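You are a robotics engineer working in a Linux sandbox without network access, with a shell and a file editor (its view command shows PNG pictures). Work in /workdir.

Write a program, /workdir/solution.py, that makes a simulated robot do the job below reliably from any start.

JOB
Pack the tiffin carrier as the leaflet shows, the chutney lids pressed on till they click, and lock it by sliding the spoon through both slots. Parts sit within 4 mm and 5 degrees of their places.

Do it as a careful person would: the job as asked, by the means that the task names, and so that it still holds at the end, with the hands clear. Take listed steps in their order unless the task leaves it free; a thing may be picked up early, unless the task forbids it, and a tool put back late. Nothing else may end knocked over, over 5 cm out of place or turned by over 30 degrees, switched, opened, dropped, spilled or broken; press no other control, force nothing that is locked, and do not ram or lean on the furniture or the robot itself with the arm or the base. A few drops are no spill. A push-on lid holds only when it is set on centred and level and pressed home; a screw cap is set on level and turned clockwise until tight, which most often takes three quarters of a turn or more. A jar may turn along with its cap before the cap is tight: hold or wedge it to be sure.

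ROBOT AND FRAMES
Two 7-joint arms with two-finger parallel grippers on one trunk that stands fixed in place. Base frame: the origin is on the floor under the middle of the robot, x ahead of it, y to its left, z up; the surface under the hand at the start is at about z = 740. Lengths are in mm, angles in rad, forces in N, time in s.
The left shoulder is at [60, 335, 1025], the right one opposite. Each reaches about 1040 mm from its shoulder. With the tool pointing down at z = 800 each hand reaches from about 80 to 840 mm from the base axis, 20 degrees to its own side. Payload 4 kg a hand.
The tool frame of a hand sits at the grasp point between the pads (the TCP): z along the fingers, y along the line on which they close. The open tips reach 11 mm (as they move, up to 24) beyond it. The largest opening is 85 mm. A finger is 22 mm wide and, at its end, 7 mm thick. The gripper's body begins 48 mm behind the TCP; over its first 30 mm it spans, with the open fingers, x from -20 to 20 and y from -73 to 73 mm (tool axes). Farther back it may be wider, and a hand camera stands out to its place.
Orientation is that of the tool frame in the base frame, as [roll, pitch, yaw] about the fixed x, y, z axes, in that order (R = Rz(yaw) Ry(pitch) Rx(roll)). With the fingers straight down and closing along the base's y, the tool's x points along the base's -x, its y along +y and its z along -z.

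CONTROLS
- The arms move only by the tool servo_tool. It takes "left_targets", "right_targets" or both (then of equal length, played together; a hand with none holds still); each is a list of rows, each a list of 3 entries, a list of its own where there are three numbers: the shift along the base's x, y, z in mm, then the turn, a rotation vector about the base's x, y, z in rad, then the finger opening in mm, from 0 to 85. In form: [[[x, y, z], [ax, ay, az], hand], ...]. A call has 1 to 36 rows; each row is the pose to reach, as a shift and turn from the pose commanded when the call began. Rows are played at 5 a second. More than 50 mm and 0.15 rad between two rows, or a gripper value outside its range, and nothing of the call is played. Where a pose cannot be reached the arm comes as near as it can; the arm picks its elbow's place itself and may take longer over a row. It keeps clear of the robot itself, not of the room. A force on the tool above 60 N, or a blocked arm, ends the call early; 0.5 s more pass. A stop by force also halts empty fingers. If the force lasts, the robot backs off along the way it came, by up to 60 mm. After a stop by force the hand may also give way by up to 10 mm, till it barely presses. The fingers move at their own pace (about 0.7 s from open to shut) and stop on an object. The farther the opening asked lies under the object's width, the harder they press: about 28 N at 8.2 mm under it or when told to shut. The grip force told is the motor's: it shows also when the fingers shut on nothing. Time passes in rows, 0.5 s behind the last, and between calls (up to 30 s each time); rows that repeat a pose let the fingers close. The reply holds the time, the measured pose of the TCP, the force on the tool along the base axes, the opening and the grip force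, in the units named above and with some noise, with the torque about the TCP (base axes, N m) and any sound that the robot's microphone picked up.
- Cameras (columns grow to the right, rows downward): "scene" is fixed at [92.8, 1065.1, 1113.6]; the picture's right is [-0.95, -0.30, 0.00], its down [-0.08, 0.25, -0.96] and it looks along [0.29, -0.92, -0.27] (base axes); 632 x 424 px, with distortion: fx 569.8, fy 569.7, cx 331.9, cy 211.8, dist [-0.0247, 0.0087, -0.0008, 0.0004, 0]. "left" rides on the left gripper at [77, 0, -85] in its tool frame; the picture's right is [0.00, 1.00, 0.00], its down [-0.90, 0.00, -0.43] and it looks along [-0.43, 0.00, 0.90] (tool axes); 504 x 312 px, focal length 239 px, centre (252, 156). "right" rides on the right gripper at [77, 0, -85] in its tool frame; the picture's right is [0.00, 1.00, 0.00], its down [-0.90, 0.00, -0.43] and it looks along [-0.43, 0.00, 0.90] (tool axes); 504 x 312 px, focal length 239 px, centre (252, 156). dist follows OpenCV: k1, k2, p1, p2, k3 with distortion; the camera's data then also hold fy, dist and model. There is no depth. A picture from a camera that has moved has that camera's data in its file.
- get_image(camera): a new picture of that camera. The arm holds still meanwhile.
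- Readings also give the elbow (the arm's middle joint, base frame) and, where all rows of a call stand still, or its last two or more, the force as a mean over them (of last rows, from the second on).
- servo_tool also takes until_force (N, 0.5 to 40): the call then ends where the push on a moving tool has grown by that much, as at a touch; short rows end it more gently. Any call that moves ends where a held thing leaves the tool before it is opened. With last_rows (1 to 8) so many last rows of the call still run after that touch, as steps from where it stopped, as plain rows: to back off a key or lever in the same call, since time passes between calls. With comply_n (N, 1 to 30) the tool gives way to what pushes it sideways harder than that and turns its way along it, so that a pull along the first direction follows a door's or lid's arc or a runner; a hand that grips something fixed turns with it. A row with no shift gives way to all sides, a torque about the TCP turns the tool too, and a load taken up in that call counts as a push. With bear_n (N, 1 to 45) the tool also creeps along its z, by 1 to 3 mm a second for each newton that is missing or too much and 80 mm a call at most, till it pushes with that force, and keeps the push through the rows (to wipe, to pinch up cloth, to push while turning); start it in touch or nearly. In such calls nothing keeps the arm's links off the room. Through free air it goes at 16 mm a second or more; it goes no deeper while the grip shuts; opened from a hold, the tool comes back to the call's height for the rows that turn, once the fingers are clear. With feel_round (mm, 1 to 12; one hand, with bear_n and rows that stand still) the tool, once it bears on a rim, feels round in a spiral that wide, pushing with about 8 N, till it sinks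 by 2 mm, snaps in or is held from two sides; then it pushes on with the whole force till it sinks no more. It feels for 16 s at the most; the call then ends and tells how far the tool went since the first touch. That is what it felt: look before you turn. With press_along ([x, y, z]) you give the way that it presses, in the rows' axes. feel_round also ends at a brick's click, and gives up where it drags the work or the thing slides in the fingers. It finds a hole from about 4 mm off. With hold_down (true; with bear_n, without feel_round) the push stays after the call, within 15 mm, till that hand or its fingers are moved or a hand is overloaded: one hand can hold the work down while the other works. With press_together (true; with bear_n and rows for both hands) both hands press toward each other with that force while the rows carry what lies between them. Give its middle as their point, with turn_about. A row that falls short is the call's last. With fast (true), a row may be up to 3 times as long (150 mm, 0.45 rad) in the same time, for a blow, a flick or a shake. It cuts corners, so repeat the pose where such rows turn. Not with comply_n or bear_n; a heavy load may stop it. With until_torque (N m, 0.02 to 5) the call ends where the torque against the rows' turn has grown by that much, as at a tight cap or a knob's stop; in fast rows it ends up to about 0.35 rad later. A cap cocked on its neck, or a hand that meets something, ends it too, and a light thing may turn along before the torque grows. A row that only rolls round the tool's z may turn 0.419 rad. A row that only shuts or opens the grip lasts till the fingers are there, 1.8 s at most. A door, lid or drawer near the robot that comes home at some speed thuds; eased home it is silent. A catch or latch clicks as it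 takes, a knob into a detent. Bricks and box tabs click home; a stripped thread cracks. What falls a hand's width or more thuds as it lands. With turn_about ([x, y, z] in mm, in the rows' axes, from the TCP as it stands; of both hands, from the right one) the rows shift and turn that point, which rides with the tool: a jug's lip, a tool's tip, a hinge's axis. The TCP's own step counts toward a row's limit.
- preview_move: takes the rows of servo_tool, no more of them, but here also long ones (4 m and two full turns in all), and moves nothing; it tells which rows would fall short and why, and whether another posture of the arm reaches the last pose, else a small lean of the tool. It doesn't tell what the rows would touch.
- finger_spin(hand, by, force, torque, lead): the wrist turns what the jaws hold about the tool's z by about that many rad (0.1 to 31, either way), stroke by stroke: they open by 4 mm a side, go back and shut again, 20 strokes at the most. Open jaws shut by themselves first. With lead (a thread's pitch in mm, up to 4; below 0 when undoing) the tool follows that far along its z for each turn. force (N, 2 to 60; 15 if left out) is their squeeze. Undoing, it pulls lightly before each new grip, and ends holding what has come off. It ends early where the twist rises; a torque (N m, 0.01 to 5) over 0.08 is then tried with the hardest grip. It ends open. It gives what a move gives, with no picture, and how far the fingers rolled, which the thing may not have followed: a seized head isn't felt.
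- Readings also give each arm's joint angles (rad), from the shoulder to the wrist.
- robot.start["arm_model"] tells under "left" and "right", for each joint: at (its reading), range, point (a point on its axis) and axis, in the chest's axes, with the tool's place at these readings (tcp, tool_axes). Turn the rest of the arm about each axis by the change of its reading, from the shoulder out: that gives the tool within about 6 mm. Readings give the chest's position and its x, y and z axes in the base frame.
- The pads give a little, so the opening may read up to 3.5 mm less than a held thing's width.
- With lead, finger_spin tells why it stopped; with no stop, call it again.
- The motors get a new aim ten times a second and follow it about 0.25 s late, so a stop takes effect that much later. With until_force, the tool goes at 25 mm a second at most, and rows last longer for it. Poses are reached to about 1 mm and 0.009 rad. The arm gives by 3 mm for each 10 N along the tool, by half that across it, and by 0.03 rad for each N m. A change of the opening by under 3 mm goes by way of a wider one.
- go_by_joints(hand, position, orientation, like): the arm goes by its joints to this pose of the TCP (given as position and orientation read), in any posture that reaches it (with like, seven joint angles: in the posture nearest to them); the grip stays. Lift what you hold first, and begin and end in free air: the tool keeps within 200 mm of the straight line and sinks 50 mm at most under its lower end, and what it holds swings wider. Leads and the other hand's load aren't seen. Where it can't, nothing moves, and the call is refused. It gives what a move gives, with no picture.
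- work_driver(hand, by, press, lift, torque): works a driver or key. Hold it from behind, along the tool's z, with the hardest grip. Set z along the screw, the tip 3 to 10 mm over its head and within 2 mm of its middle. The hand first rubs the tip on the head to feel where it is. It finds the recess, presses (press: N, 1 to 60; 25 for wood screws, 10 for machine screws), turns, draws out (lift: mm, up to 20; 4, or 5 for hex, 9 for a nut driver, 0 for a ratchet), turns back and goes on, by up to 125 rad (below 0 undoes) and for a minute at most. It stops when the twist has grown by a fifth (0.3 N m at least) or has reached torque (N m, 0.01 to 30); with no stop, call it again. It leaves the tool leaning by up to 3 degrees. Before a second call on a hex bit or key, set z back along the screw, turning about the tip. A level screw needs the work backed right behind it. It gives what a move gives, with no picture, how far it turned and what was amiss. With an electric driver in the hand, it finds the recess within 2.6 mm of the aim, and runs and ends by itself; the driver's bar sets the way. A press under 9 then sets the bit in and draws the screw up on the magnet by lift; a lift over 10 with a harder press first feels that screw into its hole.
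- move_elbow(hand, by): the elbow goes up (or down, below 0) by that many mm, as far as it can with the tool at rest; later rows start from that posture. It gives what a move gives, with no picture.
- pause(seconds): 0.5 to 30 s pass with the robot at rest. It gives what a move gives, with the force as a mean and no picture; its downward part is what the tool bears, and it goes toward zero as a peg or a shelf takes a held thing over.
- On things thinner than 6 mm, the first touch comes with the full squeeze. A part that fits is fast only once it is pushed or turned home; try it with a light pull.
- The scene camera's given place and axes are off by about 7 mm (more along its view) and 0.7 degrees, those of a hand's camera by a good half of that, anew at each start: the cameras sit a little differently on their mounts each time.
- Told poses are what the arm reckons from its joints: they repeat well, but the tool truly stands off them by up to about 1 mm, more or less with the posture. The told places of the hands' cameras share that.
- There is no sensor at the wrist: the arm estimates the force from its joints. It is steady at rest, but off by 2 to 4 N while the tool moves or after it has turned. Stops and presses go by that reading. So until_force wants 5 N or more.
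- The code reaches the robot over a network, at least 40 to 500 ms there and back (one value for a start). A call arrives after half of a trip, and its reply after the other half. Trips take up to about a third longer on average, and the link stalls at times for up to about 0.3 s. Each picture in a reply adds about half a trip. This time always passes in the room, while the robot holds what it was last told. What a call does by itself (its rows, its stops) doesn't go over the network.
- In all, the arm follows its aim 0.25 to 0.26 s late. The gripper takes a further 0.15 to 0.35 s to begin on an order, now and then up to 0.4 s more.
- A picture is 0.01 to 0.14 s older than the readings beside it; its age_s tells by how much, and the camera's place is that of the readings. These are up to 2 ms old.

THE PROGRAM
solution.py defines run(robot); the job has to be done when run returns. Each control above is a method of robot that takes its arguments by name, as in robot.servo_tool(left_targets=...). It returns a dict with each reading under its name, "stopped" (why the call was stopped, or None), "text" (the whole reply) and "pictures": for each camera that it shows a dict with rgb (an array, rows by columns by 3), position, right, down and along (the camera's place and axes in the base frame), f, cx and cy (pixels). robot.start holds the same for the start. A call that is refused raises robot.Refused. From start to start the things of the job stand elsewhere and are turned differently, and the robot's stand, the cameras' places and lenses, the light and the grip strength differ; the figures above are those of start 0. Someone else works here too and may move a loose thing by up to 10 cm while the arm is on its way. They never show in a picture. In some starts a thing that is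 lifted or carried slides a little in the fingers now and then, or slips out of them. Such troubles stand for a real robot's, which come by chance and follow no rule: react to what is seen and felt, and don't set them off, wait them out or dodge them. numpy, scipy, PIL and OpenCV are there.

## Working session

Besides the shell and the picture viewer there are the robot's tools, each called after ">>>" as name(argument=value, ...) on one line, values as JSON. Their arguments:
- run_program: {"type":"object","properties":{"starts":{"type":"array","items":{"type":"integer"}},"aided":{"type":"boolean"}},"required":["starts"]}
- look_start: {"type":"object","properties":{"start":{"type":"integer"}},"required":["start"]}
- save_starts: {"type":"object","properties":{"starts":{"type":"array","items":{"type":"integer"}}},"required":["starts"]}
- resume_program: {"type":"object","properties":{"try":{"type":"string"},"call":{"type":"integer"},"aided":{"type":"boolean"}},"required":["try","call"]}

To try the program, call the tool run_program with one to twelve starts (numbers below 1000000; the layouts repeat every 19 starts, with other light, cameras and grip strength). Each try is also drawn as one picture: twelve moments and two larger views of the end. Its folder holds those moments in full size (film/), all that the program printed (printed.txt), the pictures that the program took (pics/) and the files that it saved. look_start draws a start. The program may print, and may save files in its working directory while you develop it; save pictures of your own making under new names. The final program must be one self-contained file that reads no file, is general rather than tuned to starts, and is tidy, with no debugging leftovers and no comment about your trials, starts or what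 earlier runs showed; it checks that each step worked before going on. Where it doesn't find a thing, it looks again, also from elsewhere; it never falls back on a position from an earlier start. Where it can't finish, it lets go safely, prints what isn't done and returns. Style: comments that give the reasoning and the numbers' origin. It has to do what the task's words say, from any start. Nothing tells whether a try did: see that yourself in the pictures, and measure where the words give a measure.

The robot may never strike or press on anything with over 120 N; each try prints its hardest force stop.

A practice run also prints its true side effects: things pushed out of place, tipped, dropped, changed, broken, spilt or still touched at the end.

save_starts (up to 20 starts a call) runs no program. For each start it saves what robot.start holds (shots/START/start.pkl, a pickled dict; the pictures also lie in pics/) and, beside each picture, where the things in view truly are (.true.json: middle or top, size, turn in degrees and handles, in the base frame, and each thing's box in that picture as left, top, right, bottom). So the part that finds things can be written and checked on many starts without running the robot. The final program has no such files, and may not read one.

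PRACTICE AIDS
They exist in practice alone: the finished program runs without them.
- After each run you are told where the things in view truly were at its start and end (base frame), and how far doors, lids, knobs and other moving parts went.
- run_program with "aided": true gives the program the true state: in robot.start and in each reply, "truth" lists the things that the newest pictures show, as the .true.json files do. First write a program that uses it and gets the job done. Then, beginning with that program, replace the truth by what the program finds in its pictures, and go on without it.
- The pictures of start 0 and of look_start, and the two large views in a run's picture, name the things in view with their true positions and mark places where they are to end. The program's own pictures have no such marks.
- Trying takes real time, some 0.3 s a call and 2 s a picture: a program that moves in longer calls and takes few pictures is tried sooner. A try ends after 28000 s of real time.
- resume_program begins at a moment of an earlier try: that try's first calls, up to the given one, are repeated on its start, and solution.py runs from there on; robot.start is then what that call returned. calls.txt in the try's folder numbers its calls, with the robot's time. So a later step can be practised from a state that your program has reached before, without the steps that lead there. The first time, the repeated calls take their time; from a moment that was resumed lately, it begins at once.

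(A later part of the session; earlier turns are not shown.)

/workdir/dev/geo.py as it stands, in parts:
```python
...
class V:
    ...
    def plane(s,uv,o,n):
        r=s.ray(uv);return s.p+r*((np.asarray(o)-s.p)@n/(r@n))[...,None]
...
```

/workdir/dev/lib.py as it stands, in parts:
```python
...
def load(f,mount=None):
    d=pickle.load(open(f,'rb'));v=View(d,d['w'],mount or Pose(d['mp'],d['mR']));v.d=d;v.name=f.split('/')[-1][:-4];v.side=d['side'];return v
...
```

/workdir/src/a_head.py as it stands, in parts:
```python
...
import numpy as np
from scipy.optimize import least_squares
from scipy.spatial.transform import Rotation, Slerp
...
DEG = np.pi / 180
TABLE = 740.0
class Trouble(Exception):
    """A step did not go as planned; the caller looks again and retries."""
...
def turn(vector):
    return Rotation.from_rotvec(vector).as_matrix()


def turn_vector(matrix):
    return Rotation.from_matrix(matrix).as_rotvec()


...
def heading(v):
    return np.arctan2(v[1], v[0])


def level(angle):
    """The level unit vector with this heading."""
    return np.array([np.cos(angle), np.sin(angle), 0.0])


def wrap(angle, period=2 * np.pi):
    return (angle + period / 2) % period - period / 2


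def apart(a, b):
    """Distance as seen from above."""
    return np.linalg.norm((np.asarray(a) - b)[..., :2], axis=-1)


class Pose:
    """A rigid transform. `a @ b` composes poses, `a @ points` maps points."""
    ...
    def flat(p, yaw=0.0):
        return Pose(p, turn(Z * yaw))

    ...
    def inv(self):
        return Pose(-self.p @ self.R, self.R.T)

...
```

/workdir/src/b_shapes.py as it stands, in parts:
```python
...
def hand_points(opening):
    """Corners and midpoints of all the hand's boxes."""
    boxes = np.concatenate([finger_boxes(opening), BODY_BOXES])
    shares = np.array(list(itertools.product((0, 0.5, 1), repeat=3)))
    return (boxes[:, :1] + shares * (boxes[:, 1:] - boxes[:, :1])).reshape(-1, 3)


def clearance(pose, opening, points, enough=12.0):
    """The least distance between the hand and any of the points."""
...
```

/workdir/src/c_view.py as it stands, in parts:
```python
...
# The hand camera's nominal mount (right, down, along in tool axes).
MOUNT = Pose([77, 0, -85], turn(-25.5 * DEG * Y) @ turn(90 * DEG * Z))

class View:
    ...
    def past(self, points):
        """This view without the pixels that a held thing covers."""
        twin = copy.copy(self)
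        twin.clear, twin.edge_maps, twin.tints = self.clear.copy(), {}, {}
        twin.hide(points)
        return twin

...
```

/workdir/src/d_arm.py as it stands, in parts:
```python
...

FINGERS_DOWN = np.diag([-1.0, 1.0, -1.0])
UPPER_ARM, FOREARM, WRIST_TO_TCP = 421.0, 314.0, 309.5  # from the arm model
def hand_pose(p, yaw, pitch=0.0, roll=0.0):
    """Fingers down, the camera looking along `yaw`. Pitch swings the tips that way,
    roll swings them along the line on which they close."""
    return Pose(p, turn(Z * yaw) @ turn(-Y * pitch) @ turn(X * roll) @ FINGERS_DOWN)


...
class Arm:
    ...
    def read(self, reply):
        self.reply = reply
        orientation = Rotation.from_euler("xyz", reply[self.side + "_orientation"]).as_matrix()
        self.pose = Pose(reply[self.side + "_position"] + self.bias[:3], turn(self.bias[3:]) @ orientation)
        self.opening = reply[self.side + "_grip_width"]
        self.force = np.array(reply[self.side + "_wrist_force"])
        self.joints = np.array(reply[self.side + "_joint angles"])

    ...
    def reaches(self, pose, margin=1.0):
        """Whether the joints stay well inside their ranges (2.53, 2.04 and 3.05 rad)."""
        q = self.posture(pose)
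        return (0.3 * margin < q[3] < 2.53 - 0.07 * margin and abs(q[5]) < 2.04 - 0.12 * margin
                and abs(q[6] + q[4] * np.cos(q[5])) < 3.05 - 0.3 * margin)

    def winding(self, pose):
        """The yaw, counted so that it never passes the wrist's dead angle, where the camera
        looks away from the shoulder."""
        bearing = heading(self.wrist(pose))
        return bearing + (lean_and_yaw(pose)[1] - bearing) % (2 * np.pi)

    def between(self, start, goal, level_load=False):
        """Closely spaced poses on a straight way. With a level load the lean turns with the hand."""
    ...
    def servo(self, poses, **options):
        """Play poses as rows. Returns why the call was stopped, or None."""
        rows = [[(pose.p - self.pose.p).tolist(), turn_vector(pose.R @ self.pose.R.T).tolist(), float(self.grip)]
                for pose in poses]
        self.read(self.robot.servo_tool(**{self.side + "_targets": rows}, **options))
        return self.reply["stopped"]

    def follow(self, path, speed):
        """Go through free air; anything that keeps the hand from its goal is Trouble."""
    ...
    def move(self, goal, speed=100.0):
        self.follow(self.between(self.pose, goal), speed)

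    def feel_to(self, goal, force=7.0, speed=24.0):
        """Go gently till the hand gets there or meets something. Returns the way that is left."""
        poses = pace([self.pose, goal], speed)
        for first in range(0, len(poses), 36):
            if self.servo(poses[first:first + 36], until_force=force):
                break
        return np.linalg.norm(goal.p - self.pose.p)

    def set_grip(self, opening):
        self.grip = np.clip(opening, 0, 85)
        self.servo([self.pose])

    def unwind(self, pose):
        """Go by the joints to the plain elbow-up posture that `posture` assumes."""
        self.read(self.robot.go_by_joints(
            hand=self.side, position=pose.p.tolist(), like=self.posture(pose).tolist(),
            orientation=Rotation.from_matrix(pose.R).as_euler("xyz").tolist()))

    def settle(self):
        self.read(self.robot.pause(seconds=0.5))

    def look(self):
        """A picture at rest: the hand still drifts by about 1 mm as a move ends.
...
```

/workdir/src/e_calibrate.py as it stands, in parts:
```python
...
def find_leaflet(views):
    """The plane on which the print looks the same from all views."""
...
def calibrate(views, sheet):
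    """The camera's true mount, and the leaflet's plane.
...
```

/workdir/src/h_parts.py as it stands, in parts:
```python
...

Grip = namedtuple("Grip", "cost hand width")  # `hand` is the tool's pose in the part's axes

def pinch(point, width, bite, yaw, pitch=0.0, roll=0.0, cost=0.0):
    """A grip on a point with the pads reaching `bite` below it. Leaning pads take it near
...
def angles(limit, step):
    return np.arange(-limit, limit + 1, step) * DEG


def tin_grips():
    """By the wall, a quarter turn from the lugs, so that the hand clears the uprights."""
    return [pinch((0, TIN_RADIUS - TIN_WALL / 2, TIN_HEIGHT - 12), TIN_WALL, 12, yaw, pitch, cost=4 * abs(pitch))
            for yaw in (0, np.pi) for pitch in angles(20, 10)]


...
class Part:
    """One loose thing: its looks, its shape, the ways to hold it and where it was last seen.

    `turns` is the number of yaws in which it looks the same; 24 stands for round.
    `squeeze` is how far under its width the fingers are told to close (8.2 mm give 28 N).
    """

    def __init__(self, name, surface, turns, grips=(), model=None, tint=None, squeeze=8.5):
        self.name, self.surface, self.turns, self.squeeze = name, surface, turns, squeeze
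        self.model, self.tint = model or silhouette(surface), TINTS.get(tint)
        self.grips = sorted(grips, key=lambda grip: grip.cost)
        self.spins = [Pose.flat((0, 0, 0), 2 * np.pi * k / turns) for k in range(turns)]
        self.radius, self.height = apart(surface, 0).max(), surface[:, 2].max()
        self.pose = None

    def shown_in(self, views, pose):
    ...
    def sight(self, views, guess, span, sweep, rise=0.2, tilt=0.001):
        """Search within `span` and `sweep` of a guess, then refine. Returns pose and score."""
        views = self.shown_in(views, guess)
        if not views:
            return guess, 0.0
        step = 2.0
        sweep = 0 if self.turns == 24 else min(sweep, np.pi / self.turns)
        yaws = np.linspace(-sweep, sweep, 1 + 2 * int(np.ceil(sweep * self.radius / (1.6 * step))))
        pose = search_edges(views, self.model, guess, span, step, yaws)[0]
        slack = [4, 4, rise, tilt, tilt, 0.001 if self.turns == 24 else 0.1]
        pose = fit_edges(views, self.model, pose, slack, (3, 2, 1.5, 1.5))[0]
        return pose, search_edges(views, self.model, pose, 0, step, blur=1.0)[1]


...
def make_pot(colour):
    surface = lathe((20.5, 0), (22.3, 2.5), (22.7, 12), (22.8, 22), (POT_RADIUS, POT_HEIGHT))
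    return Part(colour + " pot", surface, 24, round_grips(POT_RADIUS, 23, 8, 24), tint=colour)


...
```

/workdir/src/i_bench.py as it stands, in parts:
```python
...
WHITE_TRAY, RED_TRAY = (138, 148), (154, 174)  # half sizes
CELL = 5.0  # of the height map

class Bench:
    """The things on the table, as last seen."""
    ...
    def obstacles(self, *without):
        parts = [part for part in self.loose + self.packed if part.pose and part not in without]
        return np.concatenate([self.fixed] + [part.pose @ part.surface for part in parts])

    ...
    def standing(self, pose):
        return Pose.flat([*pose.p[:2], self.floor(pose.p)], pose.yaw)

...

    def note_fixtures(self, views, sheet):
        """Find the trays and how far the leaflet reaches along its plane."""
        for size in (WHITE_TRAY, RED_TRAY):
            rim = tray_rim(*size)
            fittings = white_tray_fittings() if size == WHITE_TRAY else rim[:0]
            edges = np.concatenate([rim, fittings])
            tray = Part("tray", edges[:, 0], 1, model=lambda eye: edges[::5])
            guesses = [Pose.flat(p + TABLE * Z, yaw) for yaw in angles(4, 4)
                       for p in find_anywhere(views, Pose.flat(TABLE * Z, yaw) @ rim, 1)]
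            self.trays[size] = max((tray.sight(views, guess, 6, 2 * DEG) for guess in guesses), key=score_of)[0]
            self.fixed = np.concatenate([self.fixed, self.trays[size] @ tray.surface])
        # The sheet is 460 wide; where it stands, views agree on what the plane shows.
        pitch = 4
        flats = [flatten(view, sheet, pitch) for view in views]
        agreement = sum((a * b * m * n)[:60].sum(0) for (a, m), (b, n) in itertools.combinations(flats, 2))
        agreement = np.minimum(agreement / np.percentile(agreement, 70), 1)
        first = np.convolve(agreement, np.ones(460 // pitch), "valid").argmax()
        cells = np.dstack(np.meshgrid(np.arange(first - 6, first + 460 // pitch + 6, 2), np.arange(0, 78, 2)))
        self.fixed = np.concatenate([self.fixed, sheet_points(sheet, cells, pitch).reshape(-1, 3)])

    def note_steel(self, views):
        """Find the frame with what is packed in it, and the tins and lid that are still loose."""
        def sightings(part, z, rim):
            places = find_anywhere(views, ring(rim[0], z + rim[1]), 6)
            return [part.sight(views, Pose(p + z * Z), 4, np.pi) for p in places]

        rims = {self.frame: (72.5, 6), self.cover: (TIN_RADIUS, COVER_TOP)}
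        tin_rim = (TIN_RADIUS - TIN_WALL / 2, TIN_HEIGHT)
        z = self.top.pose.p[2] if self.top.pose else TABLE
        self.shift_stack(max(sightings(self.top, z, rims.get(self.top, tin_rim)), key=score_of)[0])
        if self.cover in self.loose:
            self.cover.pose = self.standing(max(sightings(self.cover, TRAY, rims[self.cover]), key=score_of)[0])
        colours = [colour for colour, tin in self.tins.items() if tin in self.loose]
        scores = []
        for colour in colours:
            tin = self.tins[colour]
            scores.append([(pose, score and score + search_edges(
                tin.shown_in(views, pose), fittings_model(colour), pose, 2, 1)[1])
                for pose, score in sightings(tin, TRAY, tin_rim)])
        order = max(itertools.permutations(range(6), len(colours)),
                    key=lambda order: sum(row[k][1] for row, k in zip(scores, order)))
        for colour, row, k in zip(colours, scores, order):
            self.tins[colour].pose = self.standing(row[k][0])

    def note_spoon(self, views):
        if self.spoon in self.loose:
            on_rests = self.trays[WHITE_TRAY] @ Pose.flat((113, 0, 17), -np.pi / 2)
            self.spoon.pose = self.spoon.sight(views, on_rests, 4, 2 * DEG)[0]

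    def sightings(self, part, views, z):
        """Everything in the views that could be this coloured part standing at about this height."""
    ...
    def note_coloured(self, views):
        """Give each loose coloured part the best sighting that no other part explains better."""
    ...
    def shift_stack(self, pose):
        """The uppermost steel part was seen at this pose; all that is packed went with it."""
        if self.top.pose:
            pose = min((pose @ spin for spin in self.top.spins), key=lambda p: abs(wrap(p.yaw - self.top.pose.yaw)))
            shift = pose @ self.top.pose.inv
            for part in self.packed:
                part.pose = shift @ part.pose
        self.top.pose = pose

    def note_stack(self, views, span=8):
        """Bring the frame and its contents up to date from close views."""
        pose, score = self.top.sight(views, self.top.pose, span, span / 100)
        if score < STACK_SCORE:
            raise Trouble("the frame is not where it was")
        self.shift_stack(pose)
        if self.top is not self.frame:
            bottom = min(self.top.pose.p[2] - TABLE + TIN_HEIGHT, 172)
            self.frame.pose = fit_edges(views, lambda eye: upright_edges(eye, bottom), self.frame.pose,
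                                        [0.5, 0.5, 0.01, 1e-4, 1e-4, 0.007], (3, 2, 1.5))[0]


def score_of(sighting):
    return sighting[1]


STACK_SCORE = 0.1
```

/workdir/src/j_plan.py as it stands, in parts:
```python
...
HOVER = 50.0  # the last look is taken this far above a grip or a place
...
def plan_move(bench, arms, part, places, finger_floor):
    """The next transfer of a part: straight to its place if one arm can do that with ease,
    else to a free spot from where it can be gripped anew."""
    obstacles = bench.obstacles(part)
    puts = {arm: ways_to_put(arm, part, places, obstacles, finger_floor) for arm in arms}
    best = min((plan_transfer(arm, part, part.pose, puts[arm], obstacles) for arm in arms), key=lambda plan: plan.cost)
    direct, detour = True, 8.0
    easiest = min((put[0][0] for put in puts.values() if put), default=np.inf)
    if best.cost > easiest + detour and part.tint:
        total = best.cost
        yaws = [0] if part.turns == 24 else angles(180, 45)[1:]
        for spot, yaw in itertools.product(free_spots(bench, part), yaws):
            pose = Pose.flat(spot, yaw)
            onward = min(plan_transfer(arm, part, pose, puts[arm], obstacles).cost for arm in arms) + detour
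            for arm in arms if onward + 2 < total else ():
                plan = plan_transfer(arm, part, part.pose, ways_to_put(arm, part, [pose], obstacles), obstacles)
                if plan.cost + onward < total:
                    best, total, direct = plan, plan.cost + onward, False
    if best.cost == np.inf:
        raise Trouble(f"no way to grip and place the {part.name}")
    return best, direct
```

```bash
cd /workdir && python - <<'EOF'
s=open('src/h_parts.py').read()
s=s.replace("self.spins = [Pose.flat((0, 0, 0), 2 * np.pi * k / turns) for k in range(turns)]","self.spins = [Pose.flat((0, 0, 0), yaw) for yaw in (angles(180, 15)[1:] if turns == ROUND else [0])]")
s=s.replace("self.turns == 24","self.turns == ROUND").replace("surface, 24,","surface, ROUND,").replace("in which it looks the same; 24 stands for round.","in which it looks the same.")
s=s.replace('Grip = namedtuple','ROUND = np.inf\nGrip = namedtuple')
s=s.replace("sweep = 0 if self.turns == ROUND else min(sweep, np.pi / self.turns)","sweep = min(sweep, np.pi / self.turns)")
s=s.replace('''    return [pinch((0, TIN_RADIUS - TIN_WALL / 2, TIN_HEIGHT - 12), TIN_WALL, 12, yaw, pitch, cost=4 * abs(pitch))
            for yaw in (0, np.pi) for pitch in angles(20, 10)]''','''    wall = TIN_RADIUS - TIN_WALL / 2
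    return [pinch((0, y, TIN_HEIGHT - 12), TIN_WALL, 16, yaw, pitch, cost=10 * abs(pitch))
            for y in (-wall, wall) for yaw in (0, np.pi) for pitch in angles(20, 10)]''')
open('src/h_parts.py','w').write(s)
s=open('src/j_plan.py').read().replace("part.turns == 24","part.turns == ROUND")
open('src/j_plan.py','w').write(s)
s=open('src/i_bench.py').read()
s=s.replace('''            pose = min((pose @ spin for spin in self.top.spins), key=lambda p: abs(wrap(p.yaw - self.top.pose.yaw)))
''','''            pose = facing(pose, self.top.pose.yaw)
''')
s=s.replace("self.cover.pose = self.standing(max(sightings(self.cover, TRAY, rims[self.cover]), key=score_of)[0])","pose = max(sightings(self.cover, TRAY, rims[self.cover]), key=score_of)[0]\n            self.cover.pose = facing(self.standing(pose), TO_THE_RIGHT)")
s=s.replace("self.tins[colour].pose = self.standing(row[k][0])","self.tins[colour].pose = facing(self.standing(row[k][0]), TO_THE_RIGHT)")
s=s.replace('''def score_of(sighting):''','''def facing(pose, yaw):
    """Of a pose and its twin half a turn away, the one that is nearer to this yaw."""
    return pose @ Pose.flat((0, 0, 0), np.pi * (abs(wrap(pose.yaw - yaw)) > np.pi / 2))


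def score_of(sighting):''')
s=s.replace("CELL = 5.0","TO_THE_RIGHT = -np.pi / 2\nCELL = 5.0")
open('src/i_bench.py','w').write(s)
EOF
cat > src/k_hands.py <<'EOF'
# ---------------------------------------------------------------- looking, taking, putting

class Hands:
    """The two arms at the bench. One works at a time while the other waits to the side."""

    def __init__(self, robot, bench):
        self.bench = bench
        self.left, self.right = self.arms = Arm(robot, "left"), Arm(robot, "right")
        self.arm = self.left

    def get_ready(self):
        """Calibrate both cameras on the leaflet and find everything on the table."""
        for arm in self.arms:
            arm.follow([arm.pose, arm.pose + (arm.home.p[2] - arm.pose.p[2]) * Z], 150)
        for arm in self.arms:
            arm.unwind(arm.home)
        sheet, leaning, downward = None, [], []
        for arm, place, bearing in ((self.right, [500, -10, 1080], 32 * DEG), (self.left, [480, 220, 1080], -15 * DEG)):
            lean = Pose(place, turn(np.cross(-Z, level(bearing)) * 42 * DEG))
            views = []
            for yaw in (45, 135, 225, 315):
                arm.move(lean @ hand_pose((0, 0, 0), bearing + yaw * DEG), FAST)
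                views.append(arm.look())
            overview = self.overview(arm)
            arm.mount, sheet = calibrate(views + overview, sheet or find_leaflet(views))
            leaning, downward = leaning + views, downward + overview
            arm.unwind(arm.home)
        self.bench.note_leaflet(leaning + downward, sheet)
        self.bench.note_trays(downward)
        self.bench.note_all(downward)

    def overview(self, arm, shift=0.0):
        """Three pictures from 440 mm up that cover this arm's half of the table."""
        views = []
        stations = ((130, 1), (440, 1), (280, 0)) if arm is self.left else ((-40, 1), (-320, 1), (-170, 0))
        for y, straight_down in stations:
            hand = hand_pose((0, 0, 0), np.pi, -CAMERA_TILT * straight_down)
            arm.move(hand + ([475 + shift, y + shift, 1180] - hand @ MOUNT.p), FAST)
            views.append(arm.look())
        return views

    def survey(self, shift):
        views = []
        for arm in sorted(self.arms, key=lambda arm: arm is not self.arm):
            self.use(arm)
            self.travel(Pose([400, 200 * arm.sign, 1080], arm.home.R))
            arm.set_grip(85)
            views += self.overview(arm, shift)
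        self.bench.note_all(views)

    def use(self, arm):
        if arm is not self.arm:
            self.park()
            self.arm = arm

    def park(self):
        self.travel(self.arm.home)
        if abs(self.arm.joints[2]) > 0.6:  # the elbow has wandered to the side
            self.arm.unwind(self.arm.home)

    def lift_needed(self, arm, hand, heights, opening):
        """How much higher the hand must be to clear all things by 20 mm, and to keep the
        wrist 265 mm from the shoulder, which is as close as the elbow lets it come."""
        points = hand_points(opening)
        if arm.load:
            points = np.concatenate([points, arm.held @ arm.load.surface])
        points = hand @ points
        wrist = arm.wrist(hand)
        folded = np.sqrt(265 ** 2 - apart(wrist, 0) ** 2) - wrist[2] if apart(wrist, 0) < 265 else 0
        return max(0, folded, (heights(points) + 20 - points[:, 2]).max())

    def travel(self, goal, descend=True):
        """Rise, cross over as low as is safe, and come straight down to the goal."""
        arm = self.arm
        heights = self.bench.heights(arm.load, berth=100)
        way = arm.between(arm.pose, goal, level_load=bool(arm.load) and arm.load.turns != 1)
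        zs = np.array([pose.p[2] + self.lift_needed(arm, pose, heights, arm.opening) for pose in way])
        zs = maximum_filter1d(zs, 3, mode="nearest")
        zs = np.minimum(np.maximum.accumulate(zs), np.maximum.accumulate(zs[::-1])[::-1])
        way = [Pose([*pose.p[:2], z], pose.R) for pose, z in zip(way, zs)]
        if zs[0] > arm.pose.p[2] + 3:
            arm.move(way[0])
        arm.follow([arm.pose] + way, FAST)
        if descend and zs[-1] > goal.p[2] + 1:
            arm.move(goal)

    def look_down(self, point, height):
        """A picture from straight above a point, by the working arm if it reaches there."""
        heights = self.bench.heights()
        choices = []
        for arm, yaw, pitch in itertools.product(self.arms, angles(180, 15)[1:], (-CAMERA_TILT, -0.25)):
            hand = hand_pose((0, 0, 0), yaw, pitch)
            hand += point + height * Z - hand @ MOUNT.p
            lift = self.lift_needed(arm, hand, heights, 85.0)
            hand += lift * Z
            if arm.reaches(hand, 1.5) and arm.reaches(Pose([*hand.p[:2], 1030], hand.R), 1.5):
                cost = (abs(arm.winding(hand) - arm.winding(arm.pose)) + lift / 30 + 4 * (arm is not self.arm)
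                        + abs(apart(arm.wrist(hand), 0) - 450) / 100 + (pitch > -CAMERA_TILT))
                choices.append((cost, arm, hand))
        if not choices:
            raise Trouble("neither hand can look there")
        _, arm, hand = min(choices, key=lambda choice: choice[0])
        self.use(arm)
        self.travel(hand + 30 * Z, descend=False)
        arm.grip = 85.0
        arm.move(hand)
        arm.set_grip(85)
        return arm.look()

    def inspect(self, part):
        """Look closely at a loose part."""
        view = self.look_down(part.pose.p + part.height * Z, 200 + part.radius)
        pose, score = part.sight([view], part.pose, 10, np.pi if part.turns == 1 else 0.15)
        if score < part.least_score:
            raise Trouble(f"the {part.name} is not where it was")
        part.pose = pose

    def take(self, part, plan):
        """Grip a part and lift it clear."""
        self.use(plan.arm)
        arm, width = plan.arm, plan.grip.width
        room = clearance(part.pose @ plan.take, width + 5, self.bench.obstacles(part))
        self.travel(part.pose @ plan.take + HOVER * Z, descend=False)
        arm.set_grip(width + 5 + np.clip(1.5 * (room - 2), 0, 12))
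        arm.move(part.pose @ plan.take + HOVER * Z)
        pose, score = part.sight([arm.look()], part.pose, 6, 0.0)
        if score < part.least_score:
            raise Trouble(f"the {part.name} is not where it was")
        # From above the yaw of a lumpy thing shows better than from here.
        part.pose = Pose(pose.p, part.pose.R if part.tint else pose.R)
        if arm.feel_to(part.pose @ plan.take) > 3.5:
            raise Trouble(f"the fingers met something above the {part.name}")
        arm.set_grip(width - part.squeeze)
        if not width - 0.75 * part.squeeze < arm.opening < width + 5:
            raise Trouble(f"the fingers did not close on the {part.name}")
        arm.load, arm.held = part, plan.take.inv
        arm.move(arm.pose + HOVER * Z, 60)

    def check_load(self):
        """See how the part sits in the fingers now; it may have slid. Returns the view past it."""
        arm, part = self.arm, self.arm.load
        view = arm.look()
        expected = view.tool @ arm.held
        pose, score = part.sight([view], expected, 4, 0.0, *((0.2, 0.001) if part.tint else (2, 0.05)))
        if score < 0.5 * part.least_score:
            raise Trouble(f"the {part.name} has left the fingers")
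        if part.tint:
            pose = Pose(pose.p, expected.R)
        arm.held = view.tool.inv @ pose
        return view.past(pose @ part.surface)

    def let_go(self, wider=6.0):
        arm = self.arm
        arm.load.pose = arm.pose @ arm.held
        arm.set_grip(arm.opening + wider)
        arm.load = arm.held = None
        arm.move(arm.pose + HOVER * Z, 50)

    def set_aside(self, part, plan):
        arm = self.arm
        self.travel(plan.goal @ arm.held.inv + HOVER * Z)
        self.check_load()
        arm.feel_to(plan.goal @ arm.held.inv)
        self.let_go(10)


EOF
cat > src/l_job.py <<'EOF'
# ---------------------------------------------------------------- the job

FRAME_FLOOR, STACK_PITCH, CAP_SEAT = 4.0, 53.0, 24.5


class Packer:
    def __init__(self, robot):
        self.bench = Bench()
        self.hands = Hands(robot, self.bench)

    def look_at_stack(self):
        view = self.hands.look_down(self.bench.frame.pose @ (UPRIGHT_TOP * Z), 140)
        self.bench.note_stack([view])
        return view

    def fetch(self, part, places, finger_floor=0.0):
        """Take a part so that it can be put at one of these places. Returns where, in the
        axes of the stack's top."""
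        hands, bench = self.hands, self.bench
        for _ in range(3):
            hands.inspect(part)
            plan, direct = plan_move(bench, hands.arms, part, [bench.top.pose @ place for place in places],
                                     finger_floor and bench.top.pose.p[2] + finger_floor)
            hands.take(part, plan)
            if direct:
                return bench.top.pose.inv @ plan.goal
            hands.set_aside(part, plan)
        raise Trouble(f"no grip on the {part.name} serves")

    def stack(self, part):
        """Lower a tin or the lid over the uprights."""
        hands, bench = self.hands, self.bench
        self.look_at_stack()
        rise = FRAME_FLOOR if bench.top is bench.frame else STACK_PITCH
        self.fetch(part, [Pose(rise * Z)])
        arm = hands.arm
        seat = bench.top.pose.p[2] + rise - TABLE
        hands.check_load()
        hands.travel(bench.frame.pose @ Pose((UPRIGHT_TOP + 20) * Z) @ arm.held.inv)
        hands.check_load()
        arm.move(bench.frame.pose @ Pose((UPRIGHT_TOP + 6) * Z) @ arm.held.inv)
        arm.settle()
        left = arm.feel_to(bench.frame.pose @ Pose((seat - 3) * Z) @ arm.held.inv)
        if left > 7:
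            raise Trouble(f"the {part.name} caught {left:.0f} mm above its seat")
        hands.let_go(12)
        bench.loose.remove(part)
        bench.packed.append(part)
        bench.top = part
        part.pose = bench.frame.pose @ Pose(seat * Z)

    def fill(self, part, places, finger_floor=0.0):
        """Put a part into the uppermost tin."""
        hands, bench = self.hands, self.bench
        place = self.fetch(part, places, finger_floor)
        arm = hands.arm
        hands.travel(bench.top.pose @ place @ arm.held.inv + HOVER * Z, descend=False)
        bench.note_stack([hands.check_load()])
        hand = bench.top.pose @ place @ arm.held.inv
        arm.move(Pose([*hand.p[:2], arm.pose.p[2]], hand.R))
        arm.move(hand + HOVER * Z, 70)
        bench.note_stack([hands.check_load()], 4)
        hand = bench.top.pose @ place @ arm.held.inv
        arm.move(hand + (HOVER - 5) * Z)
        left = arm.feel_to(hand)
        if part in bench.caps.values():
            arm.servo([arm.pose] * 8, bear_n=30)
        elif left > 4:
            raise Trouble(f"the {part.name} caught {left:.0f} mm above its place")
        hands.let_go()
        bench.loose.remove(part)
        bench.packed.append(part)
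        part.pose = bench.top.pose @ Pose(places[0].p, place.R)
        view = self.look_at_stack()
        part.pose = part.sight([view], part.pose, 8, 0.4)[0]

    def pack(self):
        bench = self.bench
        self.hands.get_ready()
        bench.frame.pose = facing(bench.frame.pose, heading(self.hands.right.shoulder - bench.frame.pose.p))
        self.stack(bench.tins["red"])
        self.look_at_stack()
        for k, pakoda in enumerate(bench.pakodas):
            angle = (30 + 60 * k) * DEG
            self.fill(pakoda, [Pose.flat(43 * level(angle) + TIN_FLOOR * Z, angle + flip) for flip in (0, np.pi)], DIVIDER_TOP + 1.5)
        self.stack(bench.tins["yellow"])
        self.look_at_stack()
        for x, egg in zip((-25, 25), bench.eggs):
            self.fill(egg, [Pose.flat((x, 0, TIN_FLOOR), np.pi / 2)], DIVIDER_TOP + 1.5)
        self.stack(bench.tins["green"])
        self.look_at_stack()
        for x, pot in zip((-32, 32), bench.pots.values()):
            self.fill(pot, [Pose((x, 0, TIN_FLOOR))])
        for colour, cap in bench.caps.items():
            self.fill(cap, [Pose(bench.top.pose.inv @ bench.pots[colour].pose.p + CAP_SEAT * Z)])
        self.stack(bench.cover)
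        self.look_at_stack()
        self.hands.park()


def run(robot):
    Packer(robot).pack()
EOF
python - <<'EOF'
s=open('src/i_bench.py').read()
s=s.replace('''    def note_fixtures(self, views, sheet):
        """Find the trays and how far the leaflet reaches along its plane."""
''','''    def note_trays(self, views):
''')
s=s.replace('''        # The sheet is 460 wide; where it stands, views agree on what the plane shows.
''','''
    def note_leaflet(self, views, sheet):
        """The sheet is 460 wide, and stands where the views agree on what its plane shows."""
''')
s=s.replace('''    def note_steel(self''','''    def note_all(self, views):
        self.note_steel(views)
        self.note_spoon(views)
        self.note_coloured(views)

    def note_steel(self''')
s=s.replace("STACK_SCORE = 0.1\n","").replace("STACK_SCORE","self.top.least_score")
open('src/i_bench.py','w').write(s)
s=open('src/h_parts.py').read()
s=s.replace("        self.pose = None\n","        self.least_score = 0.4 if tint else 0.15\n        self.pose = None\n")
open('src/h_parts.py','w').write(s)
s=open('src/c_view.py').read()
s=s.replace("MOUNT = Pose([77, 0, -85], turn(-25.5 * DEG * Y)","CAMERA_TILT = 25.5 * DEG\nMOUNT = Pose([77, 0, -85], turn(-CAMERA_TILT * Y)")
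open('src/c_view.py','w').write(s)
s=open('src/d_arm.py').read()
s=s.replace("FINGERS_DOWN = ","FAST = 220.0  # mm/s through free air\nFINGERS_DOWN = ",1)
open('src/d_arm.py','w').write(s)
s=open('src/a_head.py').read()
s=s.replace("from scipy.optimize","from scipy.ndimage import maximum_filter1d\nfrom scipy.optimize")
open('src/a_head.py','w').write(s)
EOF
cat > dev/hooks.py <<'EOF'


# ---- development hooks (not part of the final program)
import pickle as _pk, sys as _sys, time as _time, traceback as _tb
np.set_printoptions(precision=1, suppress=True, linewidth=200)
_S=dict(n=0,truth=[],t=0,calls=0,t0=_time.time());_logf=open('log.txt','w')
def _log(*a):
    _logf.write(f"{_S['t']:.0f}s c{_S['calls']} "+' '.join(str(x) for x in a)+'\n');_logf.flush()
_print=print
def print(*a): _log('PRINT',*a);_print(*a)
def _who(k=2,n=2): return '_'.join(_sys._getframe(j).f_code.co_name for j in range(k+n-1,k-1,-1)).replace('<','').replace('>','')
class _Robot:
    def __init__(s,r): s.r=r;s.start=r.start;s.Refused=r.Refused
    def __getattr__(s,n):
        def f(**k):
            rep=getattr(s.r,n)(**k);_S['calls']+=1;_S['t']=rep.get('time_s',_S['t']);_S['rep']=rep
            if n=='get_image': _S['truth']=rep.get('truth') or []
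            if rep.get('stopped'): _log('STOP',rep['stopped'][:200])
            for key in rep:
                if 'sound' in key or 'hear' in key or 'micro' in key: _log('SOUND',key,rep[key])
            if 'bear_n' in k or _S['calls']==1: _log('TEXT',list(rep.keys()) if _S['calls']==1 else '',' | '.join(l for l in rep['text'].split('\n') if not any(w in l for w in ('joint ang','elbow','chest','orientation')))[:900])
            return rep
        return f
_look0=Arm.look
def _look(self):
    v=_look0(self);rep=_S['rep']
    name=f"v{_S['n']:03d}_{self.side[0]}_{_who()}";_S['n']+=1
    _pk.dump(dict(rep['pictures'][self.side],w=self.opening,mp=self.mount.p,mR=self.mount.R,side=self.side,truth=rep.get('truth'),q=self.joints,t=_S['t'],state=_state()),open(name+'.pkl','wb'))
    v.name=name;_log('look',name,self.pose.p,_ypr(self.pose),'w',self.opening,'q',self.joints)
    return v
Arm.look=_look
def _ypr(h): return (Rotation.from_matrix(h.R@FINGERS_DOWN.T).as_euler('ZYX')*[1,-1,1]/DEG).round().astype(int)
_NM={'frame':'frame','red tin':'red-b','yellow tin':'yellow-b','green tin':'green-b','tiffin lid':'tiffin lid','spoon':'spoon','pakoda':'pakoda','egg':'egg','red pot':'tomato','green pot':'mint','green pot lid':'green pot lid','red pot lid':'red pot lid'}
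def _vs_truth(part,pose):
    T=[t for t in _S['truth'] if _NM.get(part.name,'?') in t['name']]
    if not T: return ''
    t=min(T,key=lambda t:apart(pose.p,t['centre']));c=pose@(Z*t['size'][2]/2*(part.name!='spoon'))
    return f"err {c-t['centre']} yaw {wrap(pose.yaw/DEG-t['yaw'],360/min(part.turns,1000)):.1f} ttilt {t['tilt']}"
_sight0=Part.sight
def _sight(self,views,guess,*a,**k):
    pose,score=_sight0(self,views,guess,*a,**k)
    if len(views)<=2:
        d=guess.inv@pose
        _log('  sight',self.name,f'{score:.2f}',pose.p,f'yaw {pose.yaw/DEG:.1f} tilt {pose.tilt/DEG:.1f} moved',pose.p-guess.p,turn_vector(d.R)/DEG,_vs_truth(self,pose))
    return pose,score
Part.sight=_sight
def _wrapm(cls,name,after):
    f0=getattr(cls,name)
    def f(self,*a,**k):
        r=f0(self,*a,**k);after(self,r,*a);return r
    setattr(cls,name,f)
_wrapm(Arm,'feel_to',lambda s,r,*a:_log('  feel_to left',round(r,1),s.pose.p-a[0].p,'z',s.pose.p[2].round(1),'F',s.force))
_wrapm(Arm,'set_grip',lambda s,r,*a:a[0]<85 and _log('  grip',round(float(a[0]),1),'->',s.opening,s.reply[s.side+'_gripper_force'],'F',s.force))
_wrapm(Bench,'note_stack',lambda s,r,*a:_log('  frame',_vs_truth(s.frame,s.frame.pose)))
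_plan0=plan_move
def plan_move(*a):
    t=_time.time();p,d=_plan0(*a);_log('PLAN',a[2].name,p.arm.side,'direct' if d else 'RELAY',round(p.cost,1),_ypr(p.take),'goal',p.goal.p,f'{_time.time()-t:.1f}s real {_time.time()-_S["t0"]:.0f}');return p,d
def _parts(B): return [B.frame,*B.tins.values(),B.cover,B.spoon,*B.pakodas,*B.eggs,*B.pots.values(),*B.caps.values()]
def _state():
    P=_S['P'];B=P.bench;A=_parts(B);pr=lambda p:(p.p,p.R) if p else None
    return dict(poses=[pr(p.pose) for p in A],packed=[A.index(p) for p in B.packed],top=A.index(B.top),trays={k:pr(v) for k,v in B.trays.items()},fixed=B.fixed.astype(np.float32),
        arms=[(pr(a.mount),a.bias.copy(),a.grip,A.index(a.load) if a.load else None,pr(a.held)) for a in P.hands.arms],arm=P.hands.arms.index(P.hands.arm),calls=_S['calls'])
def _restore(P,d):
    B=P.bench;A=_parts(B);po=lambda q:Pose(*q) if q else None
    for p,q in zip(A,d['poses']): p.pose=po(q)
    B.packed=[A[k] for k in d['packed']];B.loose=[p for p in A if p not in B.packed];B.top=A[d['top']];B.trays={k:po(v) for k,v in d['trays'].items()};B.fixed=d['fixed'].astype(float)
    for a,(m,b,g,l,h) in zip(P.hands.arms,d['arms']): a.mount,a.bias,a.grip,a.load,a.held=po(m),b,g,(None if l is None else A[l]),po(h)
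    P.hands.arm=P.hands.arms[d['arm']]
_init0=Packer.__init__
def _init(self,robot): _S['P']=self;_init0(self,robot)
Packer.__init__=_init
_run0=run
def run(robot):
    try: _main(_Robot(robot))
    except Exception: _log(_tb.format_exc());_print(_tb.format_exc()[-300:])
    _print('sim',_S['t'],'real',round(_time.time()-_S['t0']),'pics',_S['n'])
_main=_run0
EOF
cat > dev/build.sh <<'EOF'
#!/bin/bash
# usage: build.sh [extra dev files]
cd /workdir; cat src/[a-y]_*.py dev/hooks.py "$@" > solution.py; python -m pyflakes solution.py 2>/dev/null; python -c "compile(open('solution.py').read(),'s','exec')"
EOF
chmod +x dev/build.sh; dev/build.sh
```

```text
(no output)
```

>>> run_program(starts=[0,24,27,29], aided=true)

```text
start 0: the program ran to its end; ended at 500 s after 260 calls; force stops 0; side effects: none; picture: runs/008_start0/film.png
truly, at the start (base frame, mm): tiffin frame middle [383.0, 121.0, 845.0], turned 9.0 degrees; red-banded tin middle [474.0, 320.0, 772.0], turned -90.0 degrees; yellow-banded tin middle [324.0, 490.0, 772.0], turned -90.0 degrees; green-banded tin middle [324.0, 320.0, 772.0], turned -90.0 degrees; fried pakoda middle [249.0, 191.0, 752.0], turned -59.0 degrees; fried pakoda middle [219.0, -120.0, 752.0], turned 81.0 degrees; fried pakoda middle [570.0, -154.0, 752.0], turned -3.0 degrees; fried pakoda middle [313.0, -73.0, 756.0], turned 120.0 degrees; fried pakoda middle [257.0, 85.0, 752.0], turned 91.0 degrees; fried pakoda middle [271.0, -16.0, 756.0], turned -101.0 degrees; hard-boiled egg middle [526.0, -372.0, 760.0], turned 33.0 degrees; hard-boiled egg middle [247.0, -362.0, 760.0], turned -73.0 degrees; mint chutney pot middle [433.0, -24.0, 760.0], turned -147.0 degrees; tomato chutney pot middle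 [437.0, -107.0, 760.0], turned -90.0 degrees; tiffin lid middle [474.0, 490.0, 755.0], turned -90.0 degrees; locking spoon middle [501.0, -144.0, 757.0], turned -90.0 degrees
truly, at the end (base frame, mm): tiffin frame middle [383.0, 121.0, 845.0], turned 10.0 degrees; red-banded tin middle [383.0, 122.0, 774.0], turned -171.0 degrees; yellow-banded tin middle [324.0, 490.0, 772.0], turned -90.0 degrees; green-banded tin middle [324.0, 320.0, 772.0], turned -90.0 degrees; fried pakoda middle [380.0, 162.0, 764.0], turned -77.0 degrees; fried pakoda middle [420.0, 152.0, 764.0], turned -147.0 degrees; fried pakoda middle [387.0, 84.0, 764.0], turned 105.0 degrees; fried pakoda middle [256.0, 88.0, 753.0], turned 68.0 degrees; fried pakoda middle [419.0, 106.0, 764.0], turned 157.0 degrees; hard-boiled egg middle [526.0, -372.0, 760.0], turned 33.0 degrees; hard-boiled egg middle [247.0, -362.0, 760.0], turned -73.0 degrees; mint chutney pot middle [433.0, -24.0, 760.0], turned -147.0 degrees; tomato chutney pot middle [437.0, -107.0, 760.0], turned -90.0 degrees; tiffin lid middle [474.0, 490.0, 755.0], turned -90.0 degrees; locking spoon middle [501.0, -144.0, 757.0], turned -90.0 degrees; green pot lid middle [392.0, -349.0, 745.0], turned 120.0 degrees
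^^^^^^^^^^
  File "solution.py", line 452, in follow
    raise Trouble(f"the {self.side} hand did not get there: {stopped or 'it fell short'}")
<run_path>.Trouble: the left hand did not get there: stopped in row 7 (left hand): the held thing left the tool; the commanded pose is now the measured one

sim 500.4 real 719 pics 47

start 24: the program ran to its end; ended at 433 s after 216 calls; force stops 0; side effects: none; picture: runs/008_start24/film.png
truly, at the start (base frame, mm): tiffin frame middle [573.0, 219.0, 845.0], turned -94.0 degrees; red-banded tin middle [574.0, 420.0, 772.0], turned -90.0 degrees; yellow-banded tin middle [424.0, 590.0, 772.0], turned -90.0 degrees; green-banded tin middle [424.0, 420.0, 772.0], turned -90.0 degrees; fried pakoda middle [402.0, 211.0, 752.0], turned -150.0 degrees; fried pakoda middle [471.0, -241.0, 752.0], turned 123.0 degrees; fried pakoda middle [383.0, 65.0, 756.0], turned -16.0 degrees; fried pakoda middle [476.0, -87.0, 756.0], turned 6.0 degrees; fried pakoda middle [331.0, 281.0, 752.0], turned 103.0 degrees; fried pakoda middle [465.0, 8.0, 756.0], turned 160.0 degrees; hard-boiled egg middle [679.0, -54.0, 760.0], turned -57.0 degrees; hard-boiled egg middle [361.0, -261.0, 760.0], turned 45.0 degrees; mint chutney pot middle [525.0, 78.0, 760.0], turned 146.0 degrees; tomato chutney pot middle [542.0, -239.0, 756.0], turned -2.0 degrees; tiffin lid middle [574.0, 590.0, 755.0], turned -90.0 degrees; locking spoon middle [601.0, -44.0, 757.0], turned -90.0 degrees
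truly, at the end (base frame, mm): tiffin frame middle [573.0, 219.0, 845.0], turned -94.0 degrees; red-banded tin middle [573.0, 218.0, 774.0], turned -94.0 degrees; yellow-banded tin middle [424.0, 590.0, 772.0], turned -90.0 degrees; green-banded tin middle [424.0, 420.0, 772.0], turned -90.0 degrees; fried pakoda middle [423.0, -42.0, 756.0], turned 44.0 degrees; fried pakoda middle [331.0, 281.0, 752.0], turned 103.0 degrees; fried pakoda middle [465.0, 8.0, 756.0], turned 160.0 degrees; hard-boiled egg middle [679.0, -54.0, 760.0], turned -57.0 degrees; hard-boiled egg middle [361.0, -261.0, 760.0], turned 45.0 degrees; mint chutney pot middle [525.0, 78.0, 760.0], turned 146.0 degrees; tomato chutney pot middle [542.0, -239.0, 756.0], turned -2.0 degrees; tiffin lid middle [574.0, 590.0, 755.0], turned -90.0 degrees; locking spoon middle [601.0, -44.0, 757.0], turned -90.0 degrees; green pot lid middle [542.0, -153.0, 749.0], turned -90.0 degrees; red pot lid middle [542.0, -80.0, 749.0], turned -90.0 degrees; white tray middle [489.0, -45.0, 749.0], turned -90.0 degrees
^^^^^^^^^^
  File "solution.py", line 452, in follow
    raise Trouble(f"the {self.side} hand did not get there: {stopped or 'it fell short'}")
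<run_path>.Trouble: the left hand did not get there: stopped in row 4 (left hand): the held thing left the tool; the commanded pose is now the measured one

sim 432.9 real 635 pics 40

start 27: the program ran to its end; ended at 182 s after 75 calls; force stops 0; side effects: tiffin red is still touched; picture: runs/008_start27/film.png
truly, at the start (base frame, mm): tiffin frame middle [505.0, 52.0, 845.0], turned -90.0 degrees; red-banded tin middle [574.0, 270.0, 772.0], turned -90.0 degrees; yellow-banded tin middle [424.0, 440.0, 772.0], turned -90.0 degrees; green-banded tin middle [424.0, 270.0, 772.0], turned -90.0 degrees; fried pakoda middle [368.0, 52.0, 752.0], turned 25.0 degrees; fried pakoda middle [411.0, -73.0, 756.0], turned -78.0 degrees; fried pakoda middle [319.0, -197.0, 752.0], turned 92.0 degrees; fried pakoda middle [628.0, 29.0, 752.0], turned 106.0 degrees; fried pakoda middle [378.0, -8.0, 752.0], turned 65.0 degrees; fried pakoda middle [310.0, -115.0, 752.0], turned 41.0 degrees; hard-boiled egg middle [455.0, -406.0, 760.0], turned -113.0 degrees; hard-boiled egg middle [516.0, -319.0, 764.0], turned -6.0 degrees; mint chutney pot middle [537.0, -85.0, 760.0], turned -90.0 degrees; tomato chutney pot middle [674.0, -231.0, 756.0], turned -71.0 degrees; tiffin lid middle [574.0, 440.0, 755.0], turned -90.0 degrees; locking spoon middle [601.0, -193.0, 757.0], turned -90.0 degrees
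truly, at the end (base frame, mm): tiffin frame middle [505.0, 51.0, 845.0], turned -90.0 degrees; red-banded tin middle [505.0, 51.0, 947.0], turned -90.0 degrees; yellow-banded tin middle [424.0, 440.0, 772.0], turned -90.0 degrees; green-banded tin middle [424.0, 270.0, 772.0], turned -90.0 degrees; fried pakoda middle [368.0, 52.0, 752.0], turned 25.0 degrees; fried pakoda middle [411.0, -73.0, 756.0], turned -78.0 degrees; fried pakoda middle [319.0, -197.0, 752.0], turned 92.0 degrees; fried pakoda middle [628.0, 29.0, 752.0], turned 106.0 degrees; fried pakoda middle [378.0, -8.0, 752.0], turned 65.0 degrees; fried pakoda middle [310.0, -115.0, 752.0], turned 41.0 degrees; hard-boiled egg middle [455.0, -406.0, 760.0], turned -113.0 degrees; hard-boiled egg middle [516.0, -319.0, 764.0], turned -6.0 degrees; mint chutney pot middle [537.0, -85.0, 760.0], turned -90.0 degrees; tomato chutney pot middle [674.0, -231.0, 756.0], turned -71.0 degrees; tiffin lid middle [574.0, 440.0, 755.0], turned -90.0 degrees; locking spoon middle [601.0, -193.0, 757.0], turned -90.0 degrees
~~~~~~~~~~~^^
  File "solution.py", line 1373, in pack
    self.stack(bench.tins["red"])
    ~~~~~~~~~~^^^^^^^^^^^^^^^^^^^
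  File "solution.py", line 1337, in stack
    raise Trouble(f"the {part.name} caught {left:.0f} mm above its seat")
<run_path>.Trouble: the red tin caught 176 mm above its seat

sim 182.1 real 248 pics 19

start 29: the program ran to its end; ended at 278 s after 121 calls; force stops 0; side effects: none; picture: runs/008_start29/film.png
truly, at the start (base frame, mm): tiffin frame middle [491.0, 220.0, 845.0], turned 111.0 degrees; red-banded tin middle [568.0, 423.0, 772.0], turned -90.0 degrees; yellow-banded tin middle [419.0, 593.0, 772.0], turned -90.0 degrees; green-banded tin middle [418.0, 423.0, 772.0], turned -90.0 degrees; fried pakoda middle [348.0, 289.0, 752.0], turned 37.0 degrees; fried pakoda middle [467.0, -144.0, 756.0], turned 90.0 degrees; fried pakoda middle [542.0, -132.0, 756.0], turned -95.0 degrees; fried pakoda middle [323.0, 7.0, 752.0], turned -40.0 degrees; fried pakoda middle [630.0, 258.0, 752.0], turned 69.0 degrees; fried pakoda middle [414.0, -70.0, 756.0], turned -38.0 degrees; hard-boiled egg middle [395.0, -142.0, 764.0], turned -90.0 degrees; hard-boiled egg middle [680.0, -62.0, 760.0], turned -73.0 degrees; mint chutney pot middle [526.0, 79.0, 760.0], turned -5.0 degrees; tomato chutney pot middle [399.0, -253.0, 756.0], turned -166.0 degrees; tiffin lid middle [569.0, 593.0, 755.0], turned -90.0 degrees; locking spoon middle [601.0, -43.0, 757.0], turned -90.0 degrees
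truly, at the end (base frame, mm): tiffin frame middle [491.0, 220.0, 845.0], turned 111.0 degrees; red-banded tin middle [490.0, 219.0, 774.0], turned -68.0 degrees; yellow-banded tin middle [419.0, 593.0, 772.0], turned -90.0 degrees; green-banded tin middle [418.0, 423.0, 772.0], turned -90.0 degrees; fried pakoda middle [348.0, 289.0, 752.0], turned 37.0 degrees; fried pakoda middle [424.0, 23.0, 756.0], turned 146.0 degrees; fried pakoda middle [542.0, -132.0, 756.0], turned -95.0 degrees; fried pakoda middle [323.0, 7.0, 752.0], turned -40.0 degrees; fried pakoda middle [630.0, 258.0, 752.0], turned 69.0 degrees; fried pakoda middle [414.0, -70.0, 756.0], turned -38.0 degrees; hard-boiled egg middle [395.0, -142.0, 764.0], turned -90.0 degrees; hard-boiled egg middle [680.0, -62.0, 760.0], turned -73.0 degrees; mint chutney pot middle [526.0, 79.0, 760.0], turned -5.0 degrees; tomato chutney pot middle [399.0, -253.0, 756.0], turned -166.0 degrees; tiffin lid middle [569.0, 593.0, 755.0], turned -90.0 degrees; locking spoon middle [601.0, -43.0, 757.0], turned -90.0 degrees
^^^^^^^^^^
  File "solution.py", line 452, in follow
    raise Trouble(f"the {self.side} hand did not get there: {stopped or 'it fell short'}")
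<run_path>.Trouble: the left hand did not get there: stopped in row 3 (left hand): the held thing left the tool; the commanded pose is now the measured one

sim 277.9 real 457 pics 25
```

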